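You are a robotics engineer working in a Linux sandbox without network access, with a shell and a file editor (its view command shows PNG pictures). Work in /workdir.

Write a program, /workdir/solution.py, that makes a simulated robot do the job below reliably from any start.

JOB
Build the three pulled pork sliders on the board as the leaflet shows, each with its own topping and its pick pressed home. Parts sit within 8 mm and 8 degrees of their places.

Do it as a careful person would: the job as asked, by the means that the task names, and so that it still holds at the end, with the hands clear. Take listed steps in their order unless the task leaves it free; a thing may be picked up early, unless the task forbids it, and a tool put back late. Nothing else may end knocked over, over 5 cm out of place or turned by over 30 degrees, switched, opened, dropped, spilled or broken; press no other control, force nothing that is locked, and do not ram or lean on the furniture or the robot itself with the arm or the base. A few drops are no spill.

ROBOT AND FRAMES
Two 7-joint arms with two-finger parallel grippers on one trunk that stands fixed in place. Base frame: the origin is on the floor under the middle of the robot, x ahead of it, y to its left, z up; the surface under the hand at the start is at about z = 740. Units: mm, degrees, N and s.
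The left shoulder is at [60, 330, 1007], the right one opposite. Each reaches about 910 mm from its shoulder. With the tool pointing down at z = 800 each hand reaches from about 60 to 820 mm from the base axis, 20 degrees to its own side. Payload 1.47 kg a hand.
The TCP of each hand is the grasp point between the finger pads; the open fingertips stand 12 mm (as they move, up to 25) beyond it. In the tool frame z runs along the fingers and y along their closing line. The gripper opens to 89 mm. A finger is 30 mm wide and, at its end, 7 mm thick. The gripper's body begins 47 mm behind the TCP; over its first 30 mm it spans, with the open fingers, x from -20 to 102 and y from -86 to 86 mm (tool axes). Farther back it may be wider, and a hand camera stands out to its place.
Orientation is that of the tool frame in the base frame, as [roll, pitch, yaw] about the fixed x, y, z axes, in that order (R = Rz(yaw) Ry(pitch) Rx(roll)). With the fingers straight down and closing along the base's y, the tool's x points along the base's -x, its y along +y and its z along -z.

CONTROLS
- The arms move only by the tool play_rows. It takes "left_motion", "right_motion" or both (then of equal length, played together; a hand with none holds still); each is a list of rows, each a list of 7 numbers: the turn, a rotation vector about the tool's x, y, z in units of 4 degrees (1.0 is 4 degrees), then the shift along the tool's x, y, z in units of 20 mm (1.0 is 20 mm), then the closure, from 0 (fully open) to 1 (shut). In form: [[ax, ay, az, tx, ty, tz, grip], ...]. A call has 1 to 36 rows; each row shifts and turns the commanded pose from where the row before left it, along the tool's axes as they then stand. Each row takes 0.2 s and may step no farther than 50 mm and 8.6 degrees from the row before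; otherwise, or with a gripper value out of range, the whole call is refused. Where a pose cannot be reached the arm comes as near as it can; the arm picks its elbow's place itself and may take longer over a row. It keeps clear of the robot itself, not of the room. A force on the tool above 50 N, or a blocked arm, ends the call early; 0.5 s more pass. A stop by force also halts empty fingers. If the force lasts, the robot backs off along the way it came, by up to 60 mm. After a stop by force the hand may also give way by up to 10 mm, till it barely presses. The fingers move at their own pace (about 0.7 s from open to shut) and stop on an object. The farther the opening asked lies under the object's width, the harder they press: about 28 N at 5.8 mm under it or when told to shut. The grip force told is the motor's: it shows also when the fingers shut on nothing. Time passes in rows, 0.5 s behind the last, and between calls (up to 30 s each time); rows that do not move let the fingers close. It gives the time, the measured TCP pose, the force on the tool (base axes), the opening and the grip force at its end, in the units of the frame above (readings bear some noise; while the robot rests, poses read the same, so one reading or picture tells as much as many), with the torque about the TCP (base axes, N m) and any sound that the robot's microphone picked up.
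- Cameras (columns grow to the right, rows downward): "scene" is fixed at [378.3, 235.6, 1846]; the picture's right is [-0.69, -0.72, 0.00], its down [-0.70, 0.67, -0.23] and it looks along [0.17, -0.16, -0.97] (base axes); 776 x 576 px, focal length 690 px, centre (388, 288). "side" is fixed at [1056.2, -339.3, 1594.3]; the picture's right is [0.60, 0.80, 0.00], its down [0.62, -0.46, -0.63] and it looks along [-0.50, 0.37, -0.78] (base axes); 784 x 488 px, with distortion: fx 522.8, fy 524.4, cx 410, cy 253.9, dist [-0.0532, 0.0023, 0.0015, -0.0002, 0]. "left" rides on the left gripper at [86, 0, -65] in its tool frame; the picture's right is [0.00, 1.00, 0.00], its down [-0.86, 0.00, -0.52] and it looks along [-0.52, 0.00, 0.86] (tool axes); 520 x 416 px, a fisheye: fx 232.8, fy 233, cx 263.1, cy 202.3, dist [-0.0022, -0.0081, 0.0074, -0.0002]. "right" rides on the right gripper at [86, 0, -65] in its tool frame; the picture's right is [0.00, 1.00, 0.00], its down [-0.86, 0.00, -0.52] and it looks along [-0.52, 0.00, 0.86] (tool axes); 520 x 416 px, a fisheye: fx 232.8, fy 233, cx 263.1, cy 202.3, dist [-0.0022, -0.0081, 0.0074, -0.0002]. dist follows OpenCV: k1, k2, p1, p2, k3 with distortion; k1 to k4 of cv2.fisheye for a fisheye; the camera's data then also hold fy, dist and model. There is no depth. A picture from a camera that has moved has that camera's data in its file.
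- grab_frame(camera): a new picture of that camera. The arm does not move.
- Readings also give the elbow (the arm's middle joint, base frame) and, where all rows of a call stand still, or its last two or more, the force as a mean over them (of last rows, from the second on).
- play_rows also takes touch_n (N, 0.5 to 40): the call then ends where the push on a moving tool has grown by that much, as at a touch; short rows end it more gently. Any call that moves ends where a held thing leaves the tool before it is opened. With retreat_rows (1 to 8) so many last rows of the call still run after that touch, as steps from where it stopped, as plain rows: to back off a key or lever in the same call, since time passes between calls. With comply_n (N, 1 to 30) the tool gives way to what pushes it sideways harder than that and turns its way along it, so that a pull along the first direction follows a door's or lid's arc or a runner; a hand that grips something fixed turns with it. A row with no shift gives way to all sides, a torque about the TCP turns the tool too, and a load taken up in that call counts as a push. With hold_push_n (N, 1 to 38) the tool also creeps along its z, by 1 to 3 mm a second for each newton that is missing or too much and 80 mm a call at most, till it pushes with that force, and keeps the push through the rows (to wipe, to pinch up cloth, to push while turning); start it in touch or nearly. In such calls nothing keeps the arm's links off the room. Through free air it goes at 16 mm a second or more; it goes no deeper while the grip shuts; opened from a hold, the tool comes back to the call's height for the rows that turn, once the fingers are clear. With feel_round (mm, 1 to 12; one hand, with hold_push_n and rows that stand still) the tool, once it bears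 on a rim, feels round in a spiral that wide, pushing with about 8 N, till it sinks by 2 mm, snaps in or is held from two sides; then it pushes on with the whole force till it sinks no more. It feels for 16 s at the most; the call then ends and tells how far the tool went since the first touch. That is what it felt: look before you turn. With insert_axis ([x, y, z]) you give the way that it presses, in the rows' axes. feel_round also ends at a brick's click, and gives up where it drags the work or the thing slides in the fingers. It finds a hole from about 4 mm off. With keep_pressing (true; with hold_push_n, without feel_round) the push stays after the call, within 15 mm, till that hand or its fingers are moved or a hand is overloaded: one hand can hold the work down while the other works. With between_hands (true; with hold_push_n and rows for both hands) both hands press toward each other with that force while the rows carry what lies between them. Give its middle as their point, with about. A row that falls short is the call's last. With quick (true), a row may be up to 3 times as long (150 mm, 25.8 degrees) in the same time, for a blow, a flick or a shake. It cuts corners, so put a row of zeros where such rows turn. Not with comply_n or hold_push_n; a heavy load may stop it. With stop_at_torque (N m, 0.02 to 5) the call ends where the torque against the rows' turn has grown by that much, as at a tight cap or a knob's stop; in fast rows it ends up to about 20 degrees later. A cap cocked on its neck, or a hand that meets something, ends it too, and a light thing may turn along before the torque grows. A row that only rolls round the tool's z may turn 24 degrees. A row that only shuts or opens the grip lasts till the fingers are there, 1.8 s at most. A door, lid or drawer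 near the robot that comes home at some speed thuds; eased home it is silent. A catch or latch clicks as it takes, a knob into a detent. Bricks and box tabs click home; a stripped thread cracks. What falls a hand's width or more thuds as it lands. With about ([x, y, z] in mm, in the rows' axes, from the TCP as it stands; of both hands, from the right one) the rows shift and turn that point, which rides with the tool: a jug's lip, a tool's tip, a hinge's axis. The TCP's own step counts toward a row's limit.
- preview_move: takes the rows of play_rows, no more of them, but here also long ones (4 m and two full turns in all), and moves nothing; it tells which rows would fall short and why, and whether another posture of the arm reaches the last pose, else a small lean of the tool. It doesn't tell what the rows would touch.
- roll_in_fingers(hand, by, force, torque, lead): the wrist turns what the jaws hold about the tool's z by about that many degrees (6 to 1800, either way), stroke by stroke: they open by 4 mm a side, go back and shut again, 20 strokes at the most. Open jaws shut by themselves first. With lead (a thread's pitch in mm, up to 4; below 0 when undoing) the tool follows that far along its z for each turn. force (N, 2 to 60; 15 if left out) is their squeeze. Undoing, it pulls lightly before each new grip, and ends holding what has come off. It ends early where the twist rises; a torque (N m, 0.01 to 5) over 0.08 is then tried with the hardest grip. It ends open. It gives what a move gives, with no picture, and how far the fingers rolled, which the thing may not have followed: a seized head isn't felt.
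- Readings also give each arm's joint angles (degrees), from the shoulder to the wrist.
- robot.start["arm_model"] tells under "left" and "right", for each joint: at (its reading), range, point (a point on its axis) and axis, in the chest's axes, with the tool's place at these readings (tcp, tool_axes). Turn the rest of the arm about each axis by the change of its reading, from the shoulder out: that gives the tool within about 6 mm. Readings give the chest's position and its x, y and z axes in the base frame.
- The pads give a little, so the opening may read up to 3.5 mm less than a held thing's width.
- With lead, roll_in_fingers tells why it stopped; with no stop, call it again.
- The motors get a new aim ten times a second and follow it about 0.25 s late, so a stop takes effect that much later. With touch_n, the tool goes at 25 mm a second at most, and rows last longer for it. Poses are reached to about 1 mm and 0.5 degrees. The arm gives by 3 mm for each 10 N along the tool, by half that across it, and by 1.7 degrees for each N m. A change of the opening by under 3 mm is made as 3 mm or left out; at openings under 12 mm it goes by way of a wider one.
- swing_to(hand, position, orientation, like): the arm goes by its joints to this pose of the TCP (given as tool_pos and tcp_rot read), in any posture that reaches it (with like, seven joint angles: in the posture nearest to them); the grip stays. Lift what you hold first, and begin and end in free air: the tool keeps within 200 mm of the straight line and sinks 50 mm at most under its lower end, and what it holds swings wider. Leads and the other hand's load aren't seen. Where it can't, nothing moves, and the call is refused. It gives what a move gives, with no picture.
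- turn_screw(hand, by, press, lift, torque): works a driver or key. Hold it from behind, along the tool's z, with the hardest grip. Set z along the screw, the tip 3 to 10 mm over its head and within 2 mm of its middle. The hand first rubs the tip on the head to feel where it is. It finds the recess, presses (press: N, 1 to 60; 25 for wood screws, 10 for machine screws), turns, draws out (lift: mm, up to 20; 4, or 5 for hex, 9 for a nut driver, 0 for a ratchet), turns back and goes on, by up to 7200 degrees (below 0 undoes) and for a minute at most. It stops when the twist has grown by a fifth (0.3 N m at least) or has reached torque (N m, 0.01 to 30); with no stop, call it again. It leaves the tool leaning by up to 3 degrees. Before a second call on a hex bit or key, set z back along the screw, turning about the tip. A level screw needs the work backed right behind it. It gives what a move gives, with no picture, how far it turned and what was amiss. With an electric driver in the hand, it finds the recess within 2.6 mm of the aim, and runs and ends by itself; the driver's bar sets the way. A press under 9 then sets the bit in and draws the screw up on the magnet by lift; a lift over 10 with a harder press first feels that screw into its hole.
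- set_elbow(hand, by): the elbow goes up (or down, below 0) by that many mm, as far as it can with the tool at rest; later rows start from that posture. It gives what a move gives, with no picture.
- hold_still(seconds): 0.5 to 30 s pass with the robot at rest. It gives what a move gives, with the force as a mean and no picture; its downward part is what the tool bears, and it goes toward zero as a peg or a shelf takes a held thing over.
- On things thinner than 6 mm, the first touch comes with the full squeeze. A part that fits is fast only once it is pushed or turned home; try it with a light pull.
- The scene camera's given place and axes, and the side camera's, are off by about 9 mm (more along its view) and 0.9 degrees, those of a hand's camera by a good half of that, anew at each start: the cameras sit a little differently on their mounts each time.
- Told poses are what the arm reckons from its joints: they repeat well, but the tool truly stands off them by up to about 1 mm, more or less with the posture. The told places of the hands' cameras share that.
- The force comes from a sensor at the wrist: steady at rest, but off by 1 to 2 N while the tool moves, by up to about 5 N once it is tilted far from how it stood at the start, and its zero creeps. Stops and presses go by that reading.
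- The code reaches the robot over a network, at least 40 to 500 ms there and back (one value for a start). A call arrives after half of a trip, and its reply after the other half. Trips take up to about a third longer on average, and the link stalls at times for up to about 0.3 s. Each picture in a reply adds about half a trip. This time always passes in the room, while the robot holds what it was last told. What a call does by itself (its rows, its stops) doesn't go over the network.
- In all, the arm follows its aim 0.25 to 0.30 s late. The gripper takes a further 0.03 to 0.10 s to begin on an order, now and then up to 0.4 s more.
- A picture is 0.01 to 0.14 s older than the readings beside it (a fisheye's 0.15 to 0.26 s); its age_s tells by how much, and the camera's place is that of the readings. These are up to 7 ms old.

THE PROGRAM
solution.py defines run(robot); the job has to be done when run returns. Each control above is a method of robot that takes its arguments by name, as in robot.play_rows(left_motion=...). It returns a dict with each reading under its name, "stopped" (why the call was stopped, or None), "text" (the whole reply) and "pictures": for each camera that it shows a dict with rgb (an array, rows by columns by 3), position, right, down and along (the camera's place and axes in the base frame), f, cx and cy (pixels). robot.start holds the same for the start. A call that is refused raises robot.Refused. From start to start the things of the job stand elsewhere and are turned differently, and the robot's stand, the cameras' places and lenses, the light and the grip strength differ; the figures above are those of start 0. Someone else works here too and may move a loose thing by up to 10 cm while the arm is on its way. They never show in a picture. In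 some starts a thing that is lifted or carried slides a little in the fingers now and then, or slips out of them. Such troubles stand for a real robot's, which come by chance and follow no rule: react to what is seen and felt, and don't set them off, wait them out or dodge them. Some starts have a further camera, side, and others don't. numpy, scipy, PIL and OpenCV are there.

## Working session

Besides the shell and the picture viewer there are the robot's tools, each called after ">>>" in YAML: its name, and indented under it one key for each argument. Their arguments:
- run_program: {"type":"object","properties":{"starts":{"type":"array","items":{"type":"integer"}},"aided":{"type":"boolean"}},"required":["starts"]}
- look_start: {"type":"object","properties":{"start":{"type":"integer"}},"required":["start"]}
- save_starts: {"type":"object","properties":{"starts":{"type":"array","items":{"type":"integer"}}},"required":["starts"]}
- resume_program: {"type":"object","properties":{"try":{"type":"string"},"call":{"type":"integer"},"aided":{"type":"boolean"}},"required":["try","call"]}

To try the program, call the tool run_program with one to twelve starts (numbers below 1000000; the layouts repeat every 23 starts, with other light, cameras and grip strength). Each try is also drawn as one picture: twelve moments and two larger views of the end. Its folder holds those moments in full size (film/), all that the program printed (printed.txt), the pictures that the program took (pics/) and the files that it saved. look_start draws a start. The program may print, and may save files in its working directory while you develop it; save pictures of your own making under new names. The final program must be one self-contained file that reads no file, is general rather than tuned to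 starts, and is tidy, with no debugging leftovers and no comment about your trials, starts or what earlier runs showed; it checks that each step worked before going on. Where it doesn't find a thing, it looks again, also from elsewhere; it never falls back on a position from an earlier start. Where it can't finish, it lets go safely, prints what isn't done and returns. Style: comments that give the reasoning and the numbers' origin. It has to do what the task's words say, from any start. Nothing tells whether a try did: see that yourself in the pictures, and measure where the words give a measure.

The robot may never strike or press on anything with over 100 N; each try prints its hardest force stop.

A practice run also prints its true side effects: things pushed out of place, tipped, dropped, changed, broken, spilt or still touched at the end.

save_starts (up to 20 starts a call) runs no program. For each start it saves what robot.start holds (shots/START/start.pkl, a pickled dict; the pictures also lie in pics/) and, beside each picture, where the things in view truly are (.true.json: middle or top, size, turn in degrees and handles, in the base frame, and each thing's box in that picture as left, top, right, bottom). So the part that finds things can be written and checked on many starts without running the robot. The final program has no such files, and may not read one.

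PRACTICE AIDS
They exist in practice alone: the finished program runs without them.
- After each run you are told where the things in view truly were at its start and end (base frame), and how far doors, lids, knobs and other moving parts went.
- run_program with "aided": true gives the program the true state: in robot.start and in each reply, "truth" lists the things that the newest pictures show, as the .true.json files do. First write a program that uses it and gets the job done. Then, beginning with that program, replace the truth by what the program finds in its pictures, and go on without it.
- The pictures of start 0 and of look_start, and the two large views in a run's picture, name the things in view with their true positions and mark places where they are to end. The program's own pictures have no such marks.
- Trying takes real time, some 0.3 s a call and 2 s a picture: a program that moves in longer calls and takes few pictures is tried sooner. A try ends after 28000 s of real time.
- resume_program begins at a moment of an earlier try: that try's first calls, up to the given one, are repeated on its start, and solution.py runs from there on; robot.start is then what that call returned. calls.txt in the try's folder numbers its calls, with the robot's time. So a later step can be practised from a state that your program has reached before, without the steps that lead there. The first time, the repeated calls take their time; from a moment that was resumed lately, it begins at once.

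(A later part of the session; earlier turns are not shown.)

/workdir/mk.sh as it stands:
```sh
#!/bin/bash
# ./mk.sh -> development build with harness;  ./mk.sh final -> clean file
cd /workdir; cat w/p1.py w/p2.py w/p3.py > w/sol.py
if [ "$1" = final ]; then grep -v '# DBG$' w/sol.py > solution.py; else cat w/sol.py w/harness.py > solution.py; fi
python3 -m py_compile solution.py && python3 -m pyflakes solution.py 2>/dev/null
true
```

```bash
cd /workdir && sed -n 1,380p w/p3.py
```

```text
# ---------------------------------------------------------------- the job

# held: the part's foot in the tool's axes. source, heading: where and how it was picked up. tilt: the tool's,
# at which the part is upright.
Load = namedtuple("Load", "part held source heading tilt")


def opening(part):
    """7 to spare on either side, which still fits between a part and its dish's rim; 10 for a pick."""
    return 2 * part.radius + (20 if part in PICKS else 14)


def sag(part):
    """Extra room under a load. A thick part can slide down by 14 and still be held; the usual margins cover 6."""
    return 8 if part in (BOTTOM, PORK, TOP) else 0


def grasp_pose(part, foot, heading, tilt=TILT):
    """Where the TCP goes, by the closed fingers' lowest corner, which stays 1.5 over the floor for food.

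    The pads rise ahead of that corner, so it goes a little behind the part's middle; the reverse under a backward tilt.
    """
    sense = -1 if tilt < 0 else 1
    behind = 4 if part in PICKS else (45 - tilt) / 5
    corner = foot + (PICK_GRIP if part in PICKS else 1.5) * UP - sense * behind * unit(heading)
    return corner - tool_axes(heading, tilt) @ [-15 * sense, 0, fingertip(max(part.squeeze, 14))]


class Job:
    def __init__(self, robot):
        self.robot = robot
        self.hands = [Hand(robot, "left"), Hand(robot, "right")]
        self.board = None
        self.stacks = [[], [], []]  # the parts built into each slider, from the left
        self.loose = []  # (part, foot) of the unused parts, as last seen
        self.strays = {}  # part: where it was dropped or left askew
        self.blocked = []  # (foot, heading) of grasps and close looks that failed

    # -- sharing the table between the arms

    def clear_for(self, hand):
        for other in self.hands:
            if other is not hand:
                other.park()

    def take_hand(self, *points):
        """The hand that reaches all the points best. Only one arm works at a time, so the other is parked."""
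        hand = min(self.hands, key=lambda hand: (hand.strain(np.array(points)), apart(points[0], hand.shoulder)))
        self.clear_for(hand)
        return hand

    def surveys(self):
        """Wide views for a search: the scene camera's, then the hands' from the middle of the table outward."""
        self.clear_for(None)
        yield View(self.robot.grab_frame(camera="scene")["pictures"]["scene"])
        for x, y in ((540, 0), (560, -260), (560, 300), (700, 0), (660, -450), (660, 500),
                     (420, 80), (480, -520), (480, 560)):
            point = np.array([x, y, TABLE_Z])
            yield self.take_hand(point).look_down(point, HIGH_Z + 10)

    # -- the board and what is built on it

    def site(self, index, layers=None):
        """Where the foot of a slider's next layer belongs, or that of the layer with this number."""
        level = BOARD_Z + sum(part.height for part in self.stacks[index][:layers] if part not in PICKS)
        return at_height(ring_centres(self.board)[index], level)

    def track_board(self, view):
        """Follows the board, which may have been moved. Its ends are alike, so the yaw nearest the last one is kept."""
        board = fit_board(view, self.board)
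        if board is None:
            board = spot_board(view)
            board = None if board is None else fit_board(view, board)
        if board is None:
            raise Trouble("the board is not seen")
        board[2] = self.board[2] + (board[2] - self.board[2] + 90) % 180 - 90
        self.board = board

    def find_board(self):
        for view in self.surveys():
            board = spot_board(view)
            if board is None:
                continue
            self.board = board - [0, 0, 180]  # the yaw points to the robot's right, so slider 0 is the left one
            if not self.loose:
                self.note(view, PARTS, WORK_AREA)
            try:
                for hand in self.hands[::-1]:  # the left hand last, as it stays on for the buns
                    self.calibrate_hand(hand)
                return
            except Trouble as trouble:
                print("Looking again: %s." % trouble)
        raise Trouble("the board is not found")

    def calibrate_hand(self, hand):
        """Only views at different headings and tilts tell an error of the mount from one of the board's pose."""
        self.clear_for(hand)
        hand.mount = np.zeros(6)
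        self.track_board(hand.look_down(at_height(self.board, BOARD_Z), 960, 20))
        views, boards = [], []
        for ring, turn, tilt, distance in ((0, 0, TILT, 200), (2, 0, TILT, 200), (1, 0, 50, 230),
                                           (1, -40, TILT, 250), (1, 40, TILT, 250)):
            point = ring_centres(self.board)[ring]
            heading = hand.azimuth(point) + turn
            camera = point - distance * tool_axes(heading, tilt - TILT)[:, 2] - 20 * unit(heading)
            target = camera - tool_axes(heading, tilt) @ CAMERA_IN_TOOL
            if (hand.swing if turn else hand.move)(target, heading, tilt):
                view = hand.look()
                board = fit_board(view, self.board)
                if board is not None:
                    views.append(view)
                    boards.append(board)
        if len(views) < 4:
            raise Trouble("there are too few views of the board")
        hand.mount, self.board = calibrate(views, boards)
        hand.rise(HIGH_Z)
        hand.swing(at_height(hand.position, HIGH_Z), hand.azimuth(hand.position))

    def look_at_site(self, hand, index):
        """A view from straight over a slider; from higher up if the board is not found in it."""
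        for z in (TRAVEL_Z, TRAVEL_Z, HIGH_Z + 10, HIGH_Z + 10):
            aim = self.site(index)
            view = hand.look_down(aim, z, 10)
            try:
                self.track_board(view)
            except Trouble:
                continue
            if apart(aim, self.site(index)) < 25:
                return view
        raise Trouble("the board is not seen")

    def see_layer(self, view, index, layer, reach):
        part = self.stacks[index][layer]
        if part in PICKS:
            bun = self.see_layer(view, index, layer - 1, reach)
            return bun and measure(view, part, bun.foot + (TOP.height - PICK_DEPTH) * UP, 4)
        fix = measure(view, part, self.site(index, layer), reach)
        return None if fix and part is BOTTOM and bare_ring(view, fix) else fix

    def inspect(self, hand, index):
        """Checks a slider from above. Parts that are missing or askew are struck off, to be fetched again."""
        view = self.look_at_site(hand, index)
        stack = self.stacks[index]
        sound = len(stack)
        for layer in reversed(range(len(stack))):
            fix = self.see_layer(view, index, layer, 10)
            if fix:
                print("  inspect", index, stack[layer].name, (fix.foot - self.site(index))[:2].round(1), "swell %.1f support %.2f" % fix[1:])  # DBG
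                askew = apart(fix.foot, self.site(index)) > ALLOWED and stack[layer] not in PICKS
                sound = layer if askew else layer + 1
                break
        else:
            if view.shows(self.site(index, 0) + 15 * SPOKES, WOOD_HUE, (0.12, 0.2)).mean() > 0.4:
                sound = 0  # the ring is bare
        if sound < len(stack):
            astray = stack[sound:]
            self.strays.update((part, self.site(index)) for part in astray)
            del stack[sound:]
            raise Trouble("the %s of slider %d is not in its place" % (astray[0].name, index + 1))

    # -- keeping track of the loose parts

    def note(self, view, parts, area, levels=(DISH_Z,)):
        """Remembers the parts that lie in view, but not those in line with a slider that already has their kind."""
        for part in parts:
            built = [self.site(index) for index in range(3) if part in self.stacks[index]]
            for level in levels:
                for foot in spot(view, part, area, level + (PICK_REST_Z - DISH_Z) * (part in PICKS)):
                    seen_at = foot + eye_level(part) * UP
                    if all(apart(view.onto(seen_at, z), site) > 25 for site in built
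                           for z in (BOARD_Z + BOTTOM.height, site[2], site[2] + 35)):
                        self.forget(part, foot)
                        self.loose.append((part, foot))

    def forget(self, part, foot):
        """Two parts of a kind lie over 50 apart, so anything nearer is the same one, seen by another camera."""
        self.loose = [(kind, other) for kind, other in self.loose if kind is not part or apart(other, foot) > 40]

    def take_nearest(self, part, point, within=np.inf):
        feet = [foot for kind, foot in self.loose if kind is part and apart(foot, point) < within]
        if not feet:
            return None
        foot = min(feet, key=lambda foot: apart(foot, point))
        self.forget(part, foot)
        return foot

    def candidates(self, part, near):
        """Places to look for a part: a stray one first, so that none is left lying; then those seen; then a search."""
        if part in self.strays:
            guess = self.strays[part] if part in PICKS else self.recover(part)
            del self.strays[part]
            if guess is not None:
                yield guess
        views = self.surveys()
        for _ in range(12):
            while (foot := self.take_nearest(part, near)) is None:
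                view = next(views, None)
                if view is None:
                    return
                self.note(view, [part], WORK_AREA, LEVELS[1::-1])
            yield foot

    def ground(self, view, part, foot):
        """The height at which a part would rest here: on a slider, the board, the holder, the table or a dish."""
        for index in range(3):
            if apart(foot, self.site(index)) < BOTTOM.radius:
                return self.site(index)[2] - PICK_DEPTH * (part in PICKS)
        on_board = np.abs(unit(self.board[2] + np.array([0, 90])) @ (foot - at_height(self.board, 0))) < BOARD_HALF
        if on_board.all():
            return BOARD_Z
        if part in PICKS:
            return PICK_REST_Z
        around = at_height(foot, TABLE_Z) + (part.radius + 8) * SPOKES
        return TABLE_Z if view.shows(around, TABLE_HUE).mean() > 0.4 else DISH_Z

    def settle(self, view, part, foot):
        """A height from pictures is good to a few mm, so the ground's is taken where the two agree."""
        level = self.ground(view, part, foot)
        return at_height(foot, level) if abs(foot[2] - level) < 7 else foot

    # -- finding room for the gripper

    def obstacles(self, but=None):
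        """Rows of (x, y, radius, top) for the loose parts, the picks' holder and the sliders, but the one at but."""
        things = [(*foot[:2], part.radius, foot[2] + part.height) for part, foot in self.loose]
        things += [(*foot[:2], 28, HOLDER_Z) for part, foot in self.loose if part in PICKS]
        for index, stack in enumerate(self.stacks):
            site = self.site(index)
            if stack and (but is None or apart(site, but) > 30):
                things.append((*site[:2], BOTTOM.radius, site[2]))
                if stack[-1] in PICKS:
                    things.append((*site[:2], 9, site[2] + stack[-1].height - PICK_DEPTH))
        return np.array(things).reshape(-1, 4)

    def neighbours(self, part, foot, view=None):
        """The obstacles for a grasp. A dropped part may lie against anything, so those in the picture are added."""
        things = self.obstacles(foot)
        level = view and self.ground(view, part, foot)
        if level not in (TABLE_Z, DISH_Z):
            return things
        points = grid(square(foot, 60), RIM_Z - 3, 4)
        taken, clearance = view.covered(points), apart(points, foot) - part.radius
        if level == DISH_Z:  # only the dish's rim, where it is in the fingers' sweep: they must not pinch it too
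            taken &= ~binary_erosion(taken, border_value=1) & (clearance > -3) & (clearance < 17)
        else:
            taken &= clearance > 5
        return np.vstack([things, *[(x, y, 3, RIM_Z) for x, y, _ in points[taken]]])

    def merit(self, hand, part, foot, turn, things, tilt=TILT, gap=None):
        """Rates a grasp that is turned from the arm's own direction by the room that the closing gripper has.

        6 of room is plenty, and a lack of the last 2 counts threefold. Turning costs a little; a failed way, much.
        """
        heading = hand.azimuth(foot) + turn
        axes = tool_axes(heading, hand.load.tilt if hand.load else tilt)
        position = foot - axes @ hand.load.held if hand.load else grasp_pose(part, foot, heading, tilt)
        sweep = np.vstack([underside(width) for width in np.linspace(2 * part.radius, gap or opening(part), 3)])
        points = (position + sweep @ axes.T)[:, None]
        room = np.maximum(apart(points, things) - things[:, 2], points[..., 2] - things[:, 3]).min(initial=6)
        failed = sum(apart(foot, place) < 20 and abs(heading - other) < 20 for place, other in self.blocked)
        return room + 2 * min(room - 2, 0) - abs(turn) / 30 - 12 * failed

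    def choose_heading(self, hand, part, foot, view=None):
        things = self.neighbours(part, foot, view)
        turn = max(range(-75, 76, 15), key=lambda turn: self.merit(hand, part, foot, turn, things))
        return hand.azimuth(foot) + turn

    def free_spot(self, hand, stray):
        """A bare spot of the table near a stray part, at a reach where the tool can lean both ways."""
        view = hand.look_down(hand.shoulder + 420 * unit(0) + TABLE_Z * UP, HIGH_Z + 10)
        things = self.obstacles()
        own = 36 * (stray[2] == TABLE_Z)  # the stray part is no obstacle to itself
        offsets = grid((-150, 151, -60, 61), 0, 10)  # what the gripper sweeps; the part itself needs the middle 130

        def clutter(place):
            points = place + offsets[..., :2] @ unit(hand.azimuth(place) + np.array([0, 90]))
            taken = view.covered(points) & (apart(points, stray) > own)
            crowded = (apart(points[..., None, :], things) < things[:, 2] + 30).any(-1)
            weight = np.where(np.abs(offsets[..., 0]) < 65, 10, 1)
            return (weight * taken + 10 * crowded).sum() + apart(place, stray) / 10

        return min((hand.shoulder + reach * unit(azimuth) + TABLE_Z * UP
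                    for reach in (450, 480, 510) for azimuth in range(-56, 57, 4)), key=clutter)

    # -- picking up

    def hover(self, hand, part, foot, heading, tilt=TILT, gap=None):
        """Brings the open fingers just over a part and takes the last picture before the grasp."""
        hand.asked_gap = gap or opening(part)
        target = grasp_pose(part, foot, heading, tilt) + (32 if part in PICKS else part.height + 22) * UP
        shape = underside(hand.asked_gap) @ tool_axes(heading, tilt).T
        target[2] = max(target[2], clear_height(target, shape, self.obstacles(foot)))
        hand.travel(at_height(target, TRAVEL_Z), heading, tilt)
        if not hand.move(target):
            raise Trouble("the hand does not get over the " + part.name)
        return hand.look()

    def sight(self, hand, part, guess):
        """Locates a part from above and from close by. Gives (foot, heading) with the hand over it, or None."""
        for short in (20, 45, 0):  # glare depends on the viewpoint, so each attempt looks from another
            above = hand.look_down(guess, short=short)
            area = square(guess, 170)  # the part may have been moved by 100
            self.note(above, PARTS, area)
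            foot = self.take_nearest(part, guess, 30)
            if foot is None:
                self.note(above, [part], area, LEVELS[:0:-1])
                foot = self.take_nearest(part, guess, 150)
            if foot is None:
                return None
            moved, guess = apart(foot, guess) > 30, foot
            if moved:
                continue
            fix = measure(above, part, foot, 3)
            if fix and part not in PICKS and abs(fix.swell) > 1:  # what looks larger lies nearer the camera
                foot = foot + (above.position - foot - eye_level(part) * UP) * fix.swell / (part.radius + fix.swell)
            # Nothing lies lower than its ground, and the hand must not go down as if it did.
            foot = slide(above, part, foot, max(foot[2], self.ground(above, part, foot)))
            heading = self.choose_heading(hand, part, self.settle(above, part, foot), above)
            close = self.hover(hand, part, foot, heading)
            fix = measure(close, part, foot, max(4, part.radius // 4))
            if fix is None:
                self.blocked.append((foot, heading))
                continue
            point, miss = triangulate(part, [(above, foot), (close, fix.foot)])
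            level = self.settle(above, part, point)[2]
            print("  found", part.name, point.round(1), "on", level, "miss %.1f swell %.1f support %.2f" % (miss, fix.swell, fix.support))  # DBG
            if miss < 2.5 and point[2] > TABLE_Z - 10:  # else the part has moved between the two pictures
                return slide(close, part, fix.foot, level), heading
        return None

    def grasp(self, hand, part, foot, heading, tilt=TILT, narrowing=0, slack=0):
        """Goes down by touch, which may come early by slack, and closes. A slanting part is narrower, by narrowing."""
        target = grasp_pose(part, foot, heading, tilt)
        if not (hand.move(target, heading, tilt, step=4, touch_n=4) or np.linalg.norm(hand.position - target) < slack):
            self.give_up_grasp(part, foot, heading, "met something beside")
        caught = False
        for tighter in (0, 0, 0, 3):  # the fingers may need a while to come to rest; 3 is their smallest step
            hand.set_gap(part.squeeze - narrowing - (0 if caught or part in PICKS else tighter))
            # Too wide for a pick's head, or too hard for food: something else is between the fingers as well.
            caught = hand.gap > 17 if part in PICKS else hand.grip_force > DENT_FORCE
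            if hand.holds() and hand.grip_force > 0.8 and not (caught or hand.stopped):
                print("  grip", hand.gap, hand.grip_force, hand.force)  # DBG
                hand.load = Load(part, hand.axes.T @ (foot - hand.position), foot, heading, tilt)
                return
            print("  settling", hand.gap, hand.grip_force)  # DBG
        self.give_up_grasp(part, foot, heading, "got no clean hold of")

    def give_up_grasp(self, part, foot, heading, why):
        self.blocked.append((foot, heading))
        self.strays[part] = foot
        raise Trouble("the fingers %s the %s" % (why, part.name))

    def fetch(self, part, site):
        """Finds and grips a part, with a hand that also reaches the site. Gives that hand."""
        for guess in self.candidates(part, site):
            hand = self.take_hand(guess, site)
            hand.asked_gap = opening(part)
            sighting = self.sight(hand, part, guess)
            if sighting:
                self.grasp(hand, part, *sighting)
                return hand
        self.strays[part] = site  # the next attempt searches for one that does not lie flat
        raise Trouble("no %s is found" % part.name)

    # -- carrying and setting down

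    def check_load(self, hand, arrived=True):
        for _ in range(3):
            if not hand.holds():
                hand.set_gap(hand.asked_gap)  # so light a grip can read as none for a moment: read it again at rest
        if not hand.holds():
            raise Trouble("the %s slipped out of the fingers" % hand.load.part.name)
        if not arrived:
            self.blocked.append((hand.load.source, hand.load.heading))  # the same grasp would meet the same joint limit
            raise Trouble("the %s did not get to its place" % hand.load.part.name)

    def carry(self, hand, foot, heading, tilt=TILT, hang=0):
        """Carries the load no higher than the things on the way ask, so that a slip is only a short fall.

        hang is how far a slanting load reaches down below its foot.
```

```bash
cd /workdir && sed -n 381,760p w/p3.py
```

```text
        """
        part, held = hand.load[:2]
        things, hang = self.obstacles(), max(hang, sag(part))
        shape = np.vstack([underside(hand.gap), held + (part.radius * SPOKES[::4] - hang * UP) @ hand.axes])
        target = foot - tool_axes(heading, tilt) @ held
        floor = (HOLDER_Z if part in PICKS else BOARD_Z) + 7 + hang - (hand.axes @ held)[2]
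        poses = [(hand.position, hand.axes)] + hand.route(at_height(target, hand.position[2]), heading, tilt, 25)
        heights = [max(floor, clear_height(position, shape @ axes.T, things)) for position, axes in poses]
        heights[-1] = max(heights[-1], target[2])
        heights = maximum_filter1d(heights, 3)  # up a step early and down a step late, as the arm cuts corners
        path = [(at_height(position, z), axes) for (position, axes), z in zip(poses, heights)]
        self.check_load(hand, hand.follow(path))

    def present(self, hand, index):
        """Holds the load just short of its slider, where one picture shows the load, the slider and the board."""
        part, stack = hand.load.part, self.stacks[index]
        short = 35 if part in PICKS else 62  # the load's radius and the slider's, and a little more
        for inspected in (False, True):
            heading = self.choose_heading(hand, part, self.site(index) - PICK_DEPTH * (part in PICKS) * UP)
            self.carry(hand, self.site(index) + (12 + sag(part)) * UP - short * unit(heading), heading)
            view = hand.look()
            board = fit_board(view, self.board)
            if board is not None:
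                self.board = board
                below = self.see_layer(view, index, -1, 8) if stack else None
                print("  below", below and ((below.foot - self.site(index))[:2].round(1), round(below.swell, 1), round(below.support, 2)))  # DBG
                if not stack or below and apart(below.foot, self.site(index)) < ALLOWED + 1:
                    break
            if not inspected:  # the board or the layer below is not where it was: look from above
                print("  site in doubt", board)  # DBG
                self.inspect(hand, index)
                self.check_load(hand)
        return view

    def lower(self, hand, foot):
        """Sets the load down. It is let go 1.5 above its place or at a touch, so that it presses no dent."""
        target = foot - hand.axes @ hand.load.held
        self.check_load(hand, hand.move(at_height(target, hand.position[2]), step=25))
        self.check_load(hand, hand.move(target + (10 + sag(hand.load.part)) * UP, step=15))
        hand.move(target + 1.5 * UP, step=2, touch_n=4)
        self.release(hand)

    def release(self, hand):
        hand.set_gap(opening(hand.load.part) - 2)
        hand.load = None

    # -- getting a dropped part back

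    def find_tumbled(self, part, guess):
        """Searches near guess, then everywhere. Gives (hand, view, centre, axis) of a stray part, or None."""
        # A bun bottom's underside has the hue of a bun top, so the tops are left out for it, too.
        taken = [foot + waist(kind) * UP for kind, foot in self.loose if kind is part or (part, kind) == (BOTTOM, TOP)]
        taken += [self.site(index, stack.index(part)) + waist(part) * UP
                  for index, stack in enumerate(self.stacks) if part in stack]
        for view in chain([self.take_hand(guess).look_down(guess, short=20)], self.surveys()):
            from_scene = view.position[2] > 1500
            found = spot_tumbled(view, part, WORK_AREA if from_scene else square(view.position, 220), taken)
            if found and found[2] > 0.42:  # a true part scores 0.45 to 0.8, a mere patch of its hue about 0.3
                # One view leaves the height and the sense of the lean open; views from three sides settle them.
                hand = self.take_hand(found[0])
                aside = 70 * unit(hand.azimuth(found[0]) + 90)
                views = [hand.look_down(found[0] + k * aside, short=short)
                         for k, short in ((-1, 0), (0, 90), (1, 0), (0, 15))]
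                centre, axis, score = fit_tumbled(views, part, found[0])
                print("  tumbled", centre, "lean %.0f towards %.0f score %.2f" % (np.degrees(np.arccos(axis[2])), np.degrees(np.arctan2(axis[1], axis[0])), score))  # DBG
                if score > 0.42:
                    return hand, views[-1], centre, axis
        return None

    def tip(self, hand, centre, place, tilt, lean):
        """Takes the part gripped at centre to place, turns the tool to tilt and stands the part down, so leaning."""
        part, held = hand.load.part, (centre - hand.position) @ hand.axes
        self.check_load(hand, hand.move(hand.position + 30 * UP, step=15))
        above = place + 55 * UP  # room for the part and the fingers to turn
        self.carry(hand, above, hand.azimuth(place), hand.tilt, 20)
        hand.move(above - tool_axes(hand.heading, tilt) @ held, tilt=tilt)
        self.check_load(hand)
        hand.move(place + (centre_height(part, lean) - 0.5) * UP - hand.axes @ held, step=4, touch_n=3)

    def lay_flat(self, view, part, centre, axis):
        """Grips a leaning part across its level diameter and lays it on a free spot. Gives where it then lies."""
        downhill = bearing(axis)
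        things = self.neighbours(part, centre, view)
        options = []
        for hand in self.hands:
            for skew in (0, -15, 15, -30, 30, -45, 45):  # off that diameter, where there is no room on it
                turn = (downhill + skew - hand.azimuth(centre) + 90) % 180 - 90
                closing = unit(hand.azimuth(centre) + turn + 90)
                slant = closing @ axis
                sag = part.radius * abs(normalised(closing - slant * axis)[2])  # of the lower finger's point of touch
                foot = at_height(centre, max(centre[2] - sag - waist(part) - 1, TABLE_Z))
                narrowing = max(2 * part.radius - 2 * centre_height(part, np.degrees(np.arccos(slant))), 0)
                awkward = abs(skew) / 6 + max(abs(turn) - 70, 0) / 2 + hand.strain(foot, 700) / 10
                options.append((self.merit(hand, part, foot, turn, things) - awkward,
                                hand, foot, hand.azimuth(foot) + turn, narrowing))
        hand, foot, heading, narrowing = max(options, key=lambda option: option[0])[1:]
        # The tool undoes as much of the lean as it can near the table; the part falls the rest of the way.
        lean = np.degrees(np.arctan2(-axis @ unit(heading), axis[2]))
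        lean += 180 * (lean < -70)
        tilt = np.clip(TILT - lean, -20, 60)
        self.clear_for(hand)
        place = self.free_spot(hand, foot)
        self.hover(hand, part, foot, heading)
        self.grasp(hand, part, foot, heading, narrowing=narrowing)
        print("  laying flat", hand.side, "turn %.0f skew %.0f lean %.0f" % (heading - hand.azimuth(foot), (heading - downhill + 90) % 180 - 90, lean))  # DBG
        self.tip(hand, centre, place, tilt, lean + tilt - TILT)
        self.release(hand)
        return place

    def turn_over(self, hand, part, foot, heading):
        """Turns a part that lies face down, on a free spot. Gives about where it then lies.

        Near the table the tool can only turn from a tilt of 60 to one of -30. That stands the part on its edge; a push
        by its radius then leans it over its foot, so that it falls face up.
        """
        place = self.free_spot(hand, foot)
        self.hover(hand, part, foot, heading)
        self.grasp(hand, part, foot, heading)
        self.carry(hand, place + 15 * UP, hand.azimuth(place), hang=10)
        self.lower(hand, place)
        self.strays[part] = place
        hand.rise(HIGH_Z)
        hand.swing(hand.position, hand.heading)  # the wrist needs its whole range now
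        self.hover(hand, part, place, hand.heading)
        self.grasp(hand, part, place, hand.heading, 60)
        self.tip(hand, place + part.height / 2 * UP, place, -30, 90)
        hand.follow([(hand.position + push * unit(hand.heading) - press * UP, hand.axes)
                     for push, press in np.linspace((0, 2), (28, 4), 8)])
        self.release(hand)
        return place + 35 * unit(hand.heading)

    def recover(self, part):
        """Gets a stray part to lie flat and face up. Gives its foot, or None if there is no such part."""
        for _ in range(5):
            found = self.find_tumbled(part, self.strays[part])
            if found is None:
                return None
            hand, view, centre, axis = found
            foot = centre - waist(part) * UP
            level = self.ground(view, part, foot)
            # The height is fitted better than the lean: a part that is as low as a flat one cannot lean much.
            resting = foot[2] < level + 6 or abs(centre[2] - (level + part.height - waist(part))) < 4
            if axis[2] < np.cos(np.radians(25 if resting else 12)):
                self.strays[part] = self.lay_flat(view, part, centre, axis)
                continue
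            foot = at_height(foot, level) if resting else foot
            heading = self.choose_heading(hand, part, foot, view)
            view = self.hover(hand, part, foot, heading)
            if face_up(view, part, foot):
                return foot
            if part is BOTTOM and find_hole(view, foot) is not None:
                self.loose.append((TOP, foot))  # not the stray at all, but a bun top
            else:
                self.strays[part] = self.turn_over(hand, part, foot, heading)
        raise Trouble("the %s does not come to lie face up" % part.name)

    def choose_pick_grasp(self, part, head, axis):
        """The best way to a fallen pick, as (hand, foot, heading, tilt, gap): by its head, its collar or its point.

        The foot is a stand-in, set so that the fingers aim 7 under the pick's axis and so reach what it lies on.
        """
        things = self.obstacles()
        slab = grid((-131, 132, -44, 45), 0, 8).reshape(-1, 3)[:, :2] @ unit(self.board[2] + np.array([0, 90]))
        with_board = np.vstack([things, [(*self.board[:2] + offset[:2], 14, BOARD_Z) for offset in slab]])
        options = []
        for hand, (along, gap), tilt, heading in product(self.hands, ((0, 22), (31, 17), (47, 15)), (0, 15, 30, 50),
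                                                         bearing(axis) + np.arange(0, 360, 10)):
            grip = head - along * axis
            foot = grip - (PICK_GRIP + part.radius) * UP
            turn, skew = wrapped(heading - hand.azimuth(foot)), abs(axis @ unit(heading + 90))
            reach = 670 + 250 * tool_axes(turn, tilt)[0, 2]  # the wrist's, and what the tool's lean adds to it
            if skew < 0.2 and abs(turn) <= 165 and not hand.strain(foot, reach):
                merit = self.merit(hand, part, foot, turn, with_board if grip[2] < BOARD_Z else things, tilt, gap)
                if merit > -10:  # with less room, the gripper would shove a slider
                    options.append((merit - along / 15 - 10 * skew, hand, foot, hand.azimuth(foot) + turn, tilt, gap))
        if not options:
            raise Trouble("there is no room to grip the " + part.name)
        print("  options", len(options), "merit %.1f" % max(o[0] for o in options))  # DBG
        return max(options, key=lambda option: option[0])[1:]

    def lay_out(self, part, head, axis):
        """Moves a fallen pick to a free spot, with its point toward the shoulder. Gives the hand and that spot."""
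        hand, foot, heading, tilt, gap = self.choose_pick_grasp(part, head, axis)
        print("  laying out", hand.side, foot, "turn %.0f skew %.0f tilt %d gap %d" % (heading - hand.azimuth(foot), (heading - bearing(axis) + 90) % 180 - 90, tilt, gap))  # DBG
        self.clear_for(hand)
        place = self.free_spot(hand, foot)
        self.hover(hand, part, foot, heading, tilt, gap)
        self.grasp(hand, part, foot, heading, tilt, slack=7)
        hand.load = hand.load._replace(source=place - PICK_GRIP * UP, heading=hand.azimuth(place))  # never put it back
        held_head, held_axis = (head - hand.position) @ hand.axes, axis @ hand.axes
        self.check_load(hand, hand.move(at_height(hand.position, HIGH_Z), step=20))
        # The tool levels the pick as well as it can, so that it does not bounce. It can roll by nearly half a turn.
        outward = hand.azimuth(place)
        heading, tilt = max([(outward, 50), *product((outward, outward + 165), (0, 15, 30))],
                            key=lambda way: tool_axes(*way) @ held_axis @ unit(outward))
        axes = tool_axes(heading, tilt)
        lowest = min(axes[2] @ held_head - part.radius, *np.vstack([held_head - waist(part) * held_axis,
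                                                                    underside(hand.gap)]) @ axes[2])
        target = at_height(place - axes @ held_head, TABLE_Z + 1 - lowest)
        print("  place", place, heading - outward, tilt, axes @ held_axis)  # DBG
        self.check_load(hand, hand.move(at_height(target, HIGH_Z), heading, tilt) and hand.move(target + 20 * UP))
        hand.move(target, step=2, touch_n=3)
        self.release(hand)
        hand.rise(HIGH_Z)
        hand.swing(hand.position, outward)
        return hand, place

    def raise_pick(self, part):
        """Gets a fallen pick upright into a hand. Gives that hand, or None if the pick is not seen lying anywhere.

        Laid out on the table, it slants by 4. Gripped there at a tilt of -30, it hangs straight down at one of 56.
        """
        hand = place = None
        for _ in range(4):
            found = self.find_tumbled(part, self.strays[part])
            if found is None or found[3][2] > np.cos(np.radians(10)):
                return None
            head, axis = found[2:]
            if hand and apart(head, place) < 40 and axis @ unit(hand.azimuth(head)) > np.cos(np.radians(35)):
                break
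            hand, place = self.lay_out(part, head, axis)
            self.strays[part] = place
        else:
            raise Trouble("the %s does not stay as it is laid out" % part.name)
        heading, foot = bearing(axis), at_height(head, TABLE_Z + 1.5 - PICK_GRIP)
        self.clear_for(hand)
        self.hover(hand, part, foot, heading, -30)
        self.grasp(hand, part, foot, heading, -30, slack=2)
        point = at_height(head - waist(part) * unit(heading), TABLE_Z + 4)  # it rests on head and collar
        hand.load = Load(part, (point - hand.position) @ hand.axes, point, heading, 56)
        del self.strays[part]
        hand.move(hand.position + 70 * UP, step=20)
        self.check_load(hand, hand.move(at_height(hand.position, TRAVEL_Z), tilt=TILT))
        return hand

    def put_back(self, hand):
        """Returns the load to where it came from, or to a free spot if that was on the board."""
        part, _, source, heading, _ = hand.load
        self.strays[part] = source
        try:
            if source[2] > RIM_Z and part not in PICKS:
                source = self.strays[part] = self.free_spot(hand, source)
                heading = hand.azimuth(source)
            self.carry(hand, source + 30 * UP, heading)
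            self.lower(hand, source)
        except Trouble:
            if hand.holds():  # no way there: go straight down until the load rests on something
                hand.move(hand.position - 200 * UP, step=4, touch_n=3)

    def let_go(self, hand):
        """Leaves the hand empty, open and in free air, and notes where to look for what it had."""
        if hand.load and hand.holds():
            self.put_back(hand)
        if hand.load:
            self.strays[hand.load.part] = hand.position + hand.axes @ hand.load.held
            self.release(hand)
        if hand.asked_gap < hand.gap + 5 and hand.position[2] < TRAVEL_Z - 10:
            hand.set_gap(min(hand.gap + 14, FULL_GAP))
        hand.rise(TRAVEL_Z)

    # -- the leaflet's steps

    def seat(self, part, index):
        """Lays one layer on a slider."""
        hand = self.fetch(part, self.site(index))
        view = self.present(hand, index)
        reckoned = hand.position + hand.axes @ hand.load.held
        fix = measure(view, part, reckoned, 9)
        print("  held", fix and ((fix.foot - reckoned) @ tool_axes(hand.heading, 0), round(fix.swell, 1), round(fix.support, 2)), hand.gap, hand.grip_force)  # DBG
        # The reckoning and the picture each err by about 1.5, the picture more if the part has sagged: take the mean.
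        if fix and fix.support > 0.7:
            hand.load = hand.load._replace(held=hand.axes.T @ ((fix.foot + reckoned) / 2 - hand.position))
        self.lower(hand, self.site(index))
        self.stacks[index].append(part)
        self.inspect(hand, index)

    def enter_hole(self, hand, hole):
        """Feels for the hole with the pick's point. Gives the TCP's place for the point at the hole's mouth."""
        heading, tilt = hand.heading, hand.load.tilt
        point = tool_axes(heading, tilt) @ (hand.load.held * [1, 0, 1])  # the fingers have centred the pick
        for ahead, aside in ((0, 0), (3, 0), (-3, 0), (0, 3), (0, -3), (6, 0), (-6, 0)):
            mouth = hole + ahead * unit(heading) + aside * unit(heading + 90) - point
            self.check_load(hand, hand.move(at_height(mouth, hand.position[2]), heading, tilt, step=20))
            hand.move(mouth + 8 * UP, step=10)
            hand.move(mouth - 8 * UP, step=1, touch_n=2.5)  # far too light to dent the crown
            print("  poke", hole.round(1), ahead, aside, (mouth - hand.position).round(1), hand.force)  # DBG
            if mouth[2] - hand.position[2] > 6:
                return mouth
            hand.move(hand.position + 6 * UP)
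        raise Trouble("the %s does not find the hole" % hand.load.part.name)

    def press_home(self, hand, mouth):
        """Pushes the pick straight down and tells whether it is home. It is heard to snap in at 9 to 13 N."""
        hand.heard, rest = "", hand.force[2]
        hand.move(at_height(mouth, min(mouth[2] - PICK_DEPTH + 3, hand.position[2])), step=2, touch_n=4)
        # The arm gives by 3 mm for 10 N, so a step of 1.5 adds 5 N at the most. It may not follow so small a step.
        for step in [1.5] * 15 + [2.5] * 10:
            push, depth = hand.force[2] - rest, mouth[2] - hand.position[2]
            if hand.heard or push > 16 or depth > PICK_DEPTH + 10:
                break
            hand.play([*hand.steps([(at_height(mouth, hand.position[2] - step), hand.axes)]), STILL])
            print("    step", hand.force, (mouth - hand.position).round(1))  # DBG
        print("  pressed", hand.heard, hand.force, rest, (mouth - hand.position).round(1))  # DBG
        return bool(hand.heard) or push > 16 and depth > PICK_DEPTH

    def pin(self, part, index):
        """Presses a slider's pick home."""
        hand = part in self.strays and self.raise_pick(part) or self.fetch(part, self.site(index))
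        hole = at_height(hand.load.source, self.site(index)[2])
        if apart(hole, self.site(index)) < 10:  # an earlier attempt has left the pick standing in the bun
            mouth = hand.position + hole - hand.load.source
        else:
            self.check_load(hand, hand.move(hand.position + (HOLDER_Z - PICK_REST_Z + 5) * UP, step=6))
            view = self.present(hand, index)
            bun = self.see_layer(view, index, -1, 8)
            hole = bun and find_hole(view, bun.foot)
            if hole is None:
                raise Trouble("the bun's hole is not seen")
            mouth = self.enter_hole(hand, hole)
        home = self.press_home(hand, mouth)
        self.release(hand)
        if not home:
            self.strays[part] = hole
            raise Trouble("the %s did not snap home" % part.name)
        self.stacks[index].append(part)
        self.inspect(hand, index)

    def missing(self):
        """The steps still to do, in the leaflet's order. The far slider comes first, to reach over no higher one."""
        order = range(3) if self.board is None else np.argsort(-ring_centres(self.board)[:, 0])
        return [(parts[index], index) for layer, parts in enumerate(LAYERS + [PICKS])
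                for index in order if len(self.stacks[index]) <= layer]

    def prepare(self):
        for hand in self.hands:
            hand.swing(*hand.parking_pose())
        self.find_board()

    def build(self):
        """Does the next missing step until none is left and a last look confirms it. A step gets seven attempts."""
        self.prepare()
        setbacks = []
        while True:
            step = next(iter(self.missing()), None)
            try:
                if step is None:
                    for index in range(3):
                        self.inspect(self.take_hand(self.site(index)), index)
                    return
                (self.pin if step[0] in PICKS else self.seat)(*step)
            except (Trouble, self.robot.Refused) as trouble:
                print("Setback: %s." % trouble)
                for hand in self.hands:
                    self.let_go(hand)
                setbacks.append(step)
                if setbacks.count(step) == 7:
                    raise


def run(robot):
    job = Job(robot)
    try:
        job.build()
        print("The three sliders are built.")
    except (Trouble, robot.Refused) as trouble:
        left = ["the %s of slider %d" % (part.name, index + 1) for part, index in job.missing()]
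        print("Stopped: %s. Not done: %s." % (trouble, ", ".join(left) or "the last check"))
    for hand in job.hands:
        try:
            job.let_go(hand)
            hand.park()
        except (Trouble, robot.Refused) as trouble:
            print("The %s hand is not parked: %s." % (hand.side, trouble))
```

```bash
cd /workdir && python3 w/ok.py 098; cat w/ok.py | head -40; cat lg.sh; grep -n "poke\|pressed\|inspect.*pick\|slipped" runs/098_start352/log.txt | head -40; grep -n "poke\|pressed\|inspect.*pick\|slipped" runs/098_start351/log.txt | head
```

```text
098_start348 []
098_start349 []
098_start350 []
098_start351 []
098_start352 []
098_start353 []
098_start354 []
098_start356 []
# usage: ok.py RUN  -> summary of setbacks of each try
import sys,glob,re
for f in sorted(glob.glob(f'/workdir/runs/{sys.argv[1]}_*/printed.txt')):
    L=[l.rstrip() for l in open(f)]
    print(f.split('/')[3],[re.sub(r'\s+',' ',l)[:90] for l in L if re.search('Setback|Stopped|again|built|Error|parked',l)])
#!/bin/bash
# newest run's log, shortened
d=${1:-$(ls -d /workdir/runs/*start* | tail -1)}; echo $d; grep -v "  found\|  stem \|step \|mounts\|below\|calibrated" $d/log.txt | cut -c1-170; cat $d/printed.txt | tail -8 | cut -c1-200
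61:168   288   inspect 1 pickle [-0.5 -0.1] swell 0.5 support 1.00
97:251   427   poke [596.6  67.3 829. ] 0 0 [ 0.1 -0.3  7.4] [-0.2  0.7 -0.1]
107:260   440   pressed snap [-0.6  0.9 11.8] -0.1 [-0.3  0.6 21.7]
110:265   445   inspect 0 yellow pick [-0.7 -1.1] swell 0.4 support 1.00
115:278   466 Setback: the green pick slipped out of the fingers.
131:327   565   poke [538.7   8.8 829. ] 0 0 [-1.   0.5  8.1] [-0.3  1.  -0.5]
141:336   578   pressed snap [-0.4  1.2  9.7] -0.5 [-0.2 -0.2 23.3]
145:341   584   inspect 1 green pick [2.4 6.1] swell -0.2 support 1.00
150:354   605 Setback: the purple pick slipped out of the fingers.
166:402   705   poke [475.8 -60.7 829. ] 0 0 [ 0.3 -0.2  7.9] [-0.6  1.4 -0.4]
176:411   718   pressed snap [-0.4  1.8  8.9] -0.4 [-0.4  0.4 23.2]
179:416   724   inspect 2 purple pick [ 1.6 -0.2] swell 0.1 support 1.00
180:418   726   inspect 0 yellow pick [-0.9 -1. ] swell 0.5 support 1.00
181:420   728   inspect 1 green pick [2.5 6.1] swell -0.2 support 1.00
182:423   736   inspect 2 purple pick [ 1.5 -1.2] swell 0.2 support 1.00
59:167   271 Setback: the pickle slipped out of the fingers.
67:200   316   inspect 1 pickle [-0.4 -0.7] swell 0.4 support 1.00
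102:283   452   poke [651.1 -98.  829. ] 0 0 [0.8 0.3 7.1] [0.  0.  0.6]
113:293   465   pressed snap [-0.4 -0.5 11.4] 0.6 [-0.3 -0.2 22.1]
116:298   470   inspect 2 purple pick [ 2.  -0.6] swell 0.3 support 1.00
122:311   491 Setback: the green pick slipped out of the fingers.
138:362   591   poke [574.  -52.1 829. ] 0 0 [0.3 0.3 6.5] [ 0.1 -0.2  0.4]
148:371   602   pressed snap [-0.9 -0.1 12.7] 0.4 [-0.3 -0.2 23.1]
151:376   608   inspect 1 green pick [1.7 2.1] swell -0.0 support 1.00
156:389   629 Setback: the yellow pick slipped out of the fingers.
```

```bash
cd /workdir && sed -n 85,146p runs/098_start352/log.txt | cut -c1-160; ls runs/098_start352
```

```text
226   380   found bun top [648.4 459.6 746.3] on 744.0 miss 0.1 swell -0.5 support 1.00
228   386    >> stopped in row 2 (left hand): the held thing left the tool; the commanded p (52.4, 3.2, [647.0, 458.8, 774.4])
229   387   grip 52.0 2.0 [-0.4  0.6 -0.1]
231   393    ~ held bun top [432.0, -20.0, 835.0] tilt 0 pic 59
231   393   below (([2. , 0.7]), (0.2), (1.0))
231   393   held (([ 2.9, -1. ,  0. ]), (-1.9), (0.77)) 52.0 1.9
238   403    ~ AT bun top [475.0, -62.0, 815.0] tilt 0 pic 60
238   403   inspect 2 bun top [-1.5 -1.1] swell -0.4 support 0.98
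243   411   found yellow pick [743.4  73.3 748.5] on 747.0 miss 0.0 swell -0.1 support 1.00
245   415   grip 14.0 23.0 [-0.5  0.9 -0.2]
248   420    ~ held yellow pick [566.0, 83.0, 870.0] tilt 1 pic 63
248   420   below (([-1.8, -1. ]), (-0.5), (0.94))
251   427   poke [596.6  67.3 829. ] 0 0 [ 0.1 -0.3  7.4] [-0.2  0.7 -0.1]
253   430     step [-0.4  0.6  0. ] [-0.4  0.7 19.2]
254   432     step [-0.2  0.6  2.3] [ 0.3 -0.2 20.3]
255   433     step [-0.6  0.7  3.9] [ 0.2 -0.2 20.5]
256   434     step [-0.9  0.8  5.4] [-0.4  0.2 20.7]
257   436     step [-0.6  0.5  7.1] [-0.3  0.4 20.9]
258   437     step [-1.4  0.5  8.4] [-1.  -0.1 21.1]
259   438     step [-0.3  0.8  9.3] [-0.5 -0.  21.3]
260   440    >> heard: snap
260   440     step [-0.6  0.9 11.8] [-0.3  0.6 21.7]
260   440   pressed snap [-0.6  0.9 11.8] -0.1 [-0.3  0.6 21.7]
262   443   short [-1.7  0.3 -8.8] 8.967719888578067 [ 52.1  14.  -25.1 124.4  18.6  13.5 -14.1]
265   445    ~ AT yellow pick [597.0, 67.0, 838.0] tilt 0 pic 64
265   445   inspect 0 yellow pick [-0.7 -1.1] swell 0.4 support 1.00
270   452   found green pick [738.5  28.6 748.7] on 747.0 miss 0.0 swell -0.1 support 1.00
272   456   grip 14.0 23.0 [-0.3  0.7  0.1]
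273   458 INJECT green pick 7 13
275   462   short [66.8 -6.4 -4. ] 67.21100433801837 [ 56.2  15.2 -24.2 122.8  19.7  13.7 -14.6]
278   466 Setback: the green pick slipped out of the fingers.
282   469    ~ AT green pick [611.0, 7.0, 763.0] tilt 84 pic 67
282   469   stem 0.75 0.79
290   478   stem 0.66 0.65
290   478   tumbled [593.   14.6 764. ] lean 89 towards 160 score 0.65
290   478   options 18 merit 3.6
290   478   laying out left [622.3   4.2 717.4] turn 11 skew 0 tilt 0 gap 17
297   498   grip 8.8 23.3 [-0.6  0.4  0. ]
298   501   place [525.9 537.4 740. ] 165.0 0 [1.  0.2 0. ]
306   521    ~ AT green pick [507.0, 534.0, 745.0] tilt 85 pic 74
306   521   stem 0.74 0.87
314   530   stem 0.67 0.78
314   530   tumbled [528.2 537.5 748.7] lean 81 towards 7 score 0.72
319   546   grip 13.7 23.0 [ 0.   0.3 -0.1]
324   558    ~ held green pick [520.0, 15.0, 870.0] tilt 29 pic 80
324   558   below (([-0.3,  4.7]), (0.1), (0.65))
327   565   poke [538.7   8.8 829. ] 0 0 [-1.   0.5  8.1] [-0.3  1.  -0.5]
329   568     step [-0.6  0.9 -0.3] [-0.6 -0.4 19.7]
330   570     step [-0.3  1.   0. ] [ 0.2  0.1 20.7]
331   571     step [-0.4  1.2  1.5] [ 0.2  0.2 21.9]
332   572     step [-0.5  1.4  2.7] [ 0.4  0.5 22.7]
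333   574     step [-0.8  1.1  4.1] [-0.4  0.3 23.1]
334   575     step [-0.4  0.9  5.7] [-0.5  0.1 23.5]
335   576     step [-0.4  1.   7.2] [-0.6 -0.2 23.8]
336   578    >> heard: snap
336   578     step [-0.4  1.2  9.7] [-0.2 -0.2 23.3]
336   578   pressed snap [-0.4  1.2  9.7] -0.5 [-0.2 -0.2 23.3]
338   581   short [ 0.1  0.5 -7.4] 7.417546764261057 [ 24.3  13.5   9.8 147.1   1.4 -36.3  -3.1]
341   584    ~ AT bun top [539.0, 9.0, 815.0] tilt 0 pic 81
341   584    ~ AT green pick [539.0, 9.0, 838.0] tilt 0 pic 81
341   584   inspect 1 green pick [2.4 6.1] swell -0.2 support 1.00
346   590   found purple pick [747.8 117.8 747.8] on 747.0 miss 0.3 swell 0.1 support 1.00
calls.txt
data.pkl
film
film.png
log.txt
pics
printed.txt
solution.py
```

```bash
cd /workdir && cat slipmk.sh; cat w/limit.py; ls w/*.py; cat w/slip*.py 2>/dev/null | head -60
```

```text
#!/bin/bash
cd /workdir; ./mk.sh; cat w/slip.py >> solution.py; echo "$1" >> solution.py

_fetch = Job.fetch
def _fetch2(self, part, site):
    try: return _fetch(self, part, site)
    except Trouble as t:
        if "is found" in str(t): raise KeyError("dev stop: " + str(t))
        raise
Job.fetch = _fetch2

_letgo = Job.let_go; _count = []
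def _letgo2(self, hand):
    _count.append(1)
    if len(_count) > 2 * LIMIT: raise KeyError("dev stop")
    return _letgo(self, hand)
Job.let_go = _letgo2
LIMIT = globals().get('LIMIT', 6)
w/col.py
w/crop.py
w/e1.py
w/e2.py
w/e3.py
w/e4.py
w/e5.py
w/e6.py
w/e7.py
w/ex1.py
w/ex2.py
w/ex3.py
w/ex4.py
w/ex5.py
w/fin.py
w/final_v1.py
w/final_v2.py
w/final_v3.py
w/g1.py
w/harness.py
w/jo.py
w/judge.py
w/lib.py
w/limit.py
w/m1.py
w/mont.py
w/mounts.py
w/off.py
w/ok.py
w/p1.py
w/p2.py
w/p2_before_unwind.py
w/p3.py
w/p3_before_ground.py
w/pc.py
w/peek.py
w/pics.py
w/pk.py
w/res.py
w/rim.py
w/rim2.py
w/sheet.py
w/show.py
w/slip.py
w/sol.py
w/solA.py
w/solB.py
w/t1.py
w/t10.py
w/t11.py
w/t12.py
w/t13.py
w/t14.py
w/t15.py
w/t16.py
w/t17.py
w/t2.py
w/t3.py
w/t4.py
w/t5.py
w/t6.py
w/t7.py
w/t8.py
w/t9.py
w/tl.py
w/v1.py
w/v2.py
w/v3.py
w/v4.py
w/vis.py
w/x.py
w/x1.py
w/x2.py
w/x3.py
w/x4.py
w/x5.py
w/x6.py
w/x7.py
w/x8.py
w/x9.py
w/y1.py
w/y10.py
w/y2.py
w/y3.py
w/y4.py
w/y5.py
w/y6.py
w/y7.py
w/y8.py
w/y9.py
w/z1.py
w/z2.py
w/z3.py
w/z4.py
w/z5.py
w/z6.py

# ---- development only: let parts fall on the way to the board
import random as _random
_rng = _random.Random(); _done = set(); _present = Job.present; _play = Hand.play; _arm = []
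def _present2(self, hand, index):
    part = hand.load.part; key = (part.name, index)
    if not _done: _rng.seed(int(self.board[0] * 1000) + SEED); _done.add(0)
    if key not in _done and part in KINDS and _rng.random() < CHANCE: _arm.append(_rng.uniform(*SPAN))
    _done.add(key)
    return _present(self, hand, index)
def _play2(self, steps, **options):
    if not _arm: return _play(self, steps, **options)
    steps = list(steps); cut = max(2, int(_arm.pop() * (len(steps) - 1)))
    rows = [[*map(float, s), 1 - (self.asked_gap + (14 if i >= cut else 0)) / FULL_GAP] for i, s in enumerate(steps[:cut + 2])]
    print('INJECT', self.load.part.name, cut, len(steps))
    self.read(self.robot.play_rows(**{self.side + '_motion': rows}))
    self.set_gap(self.asked_gap)
Job.present = _present2; Hand.play = _play2
```

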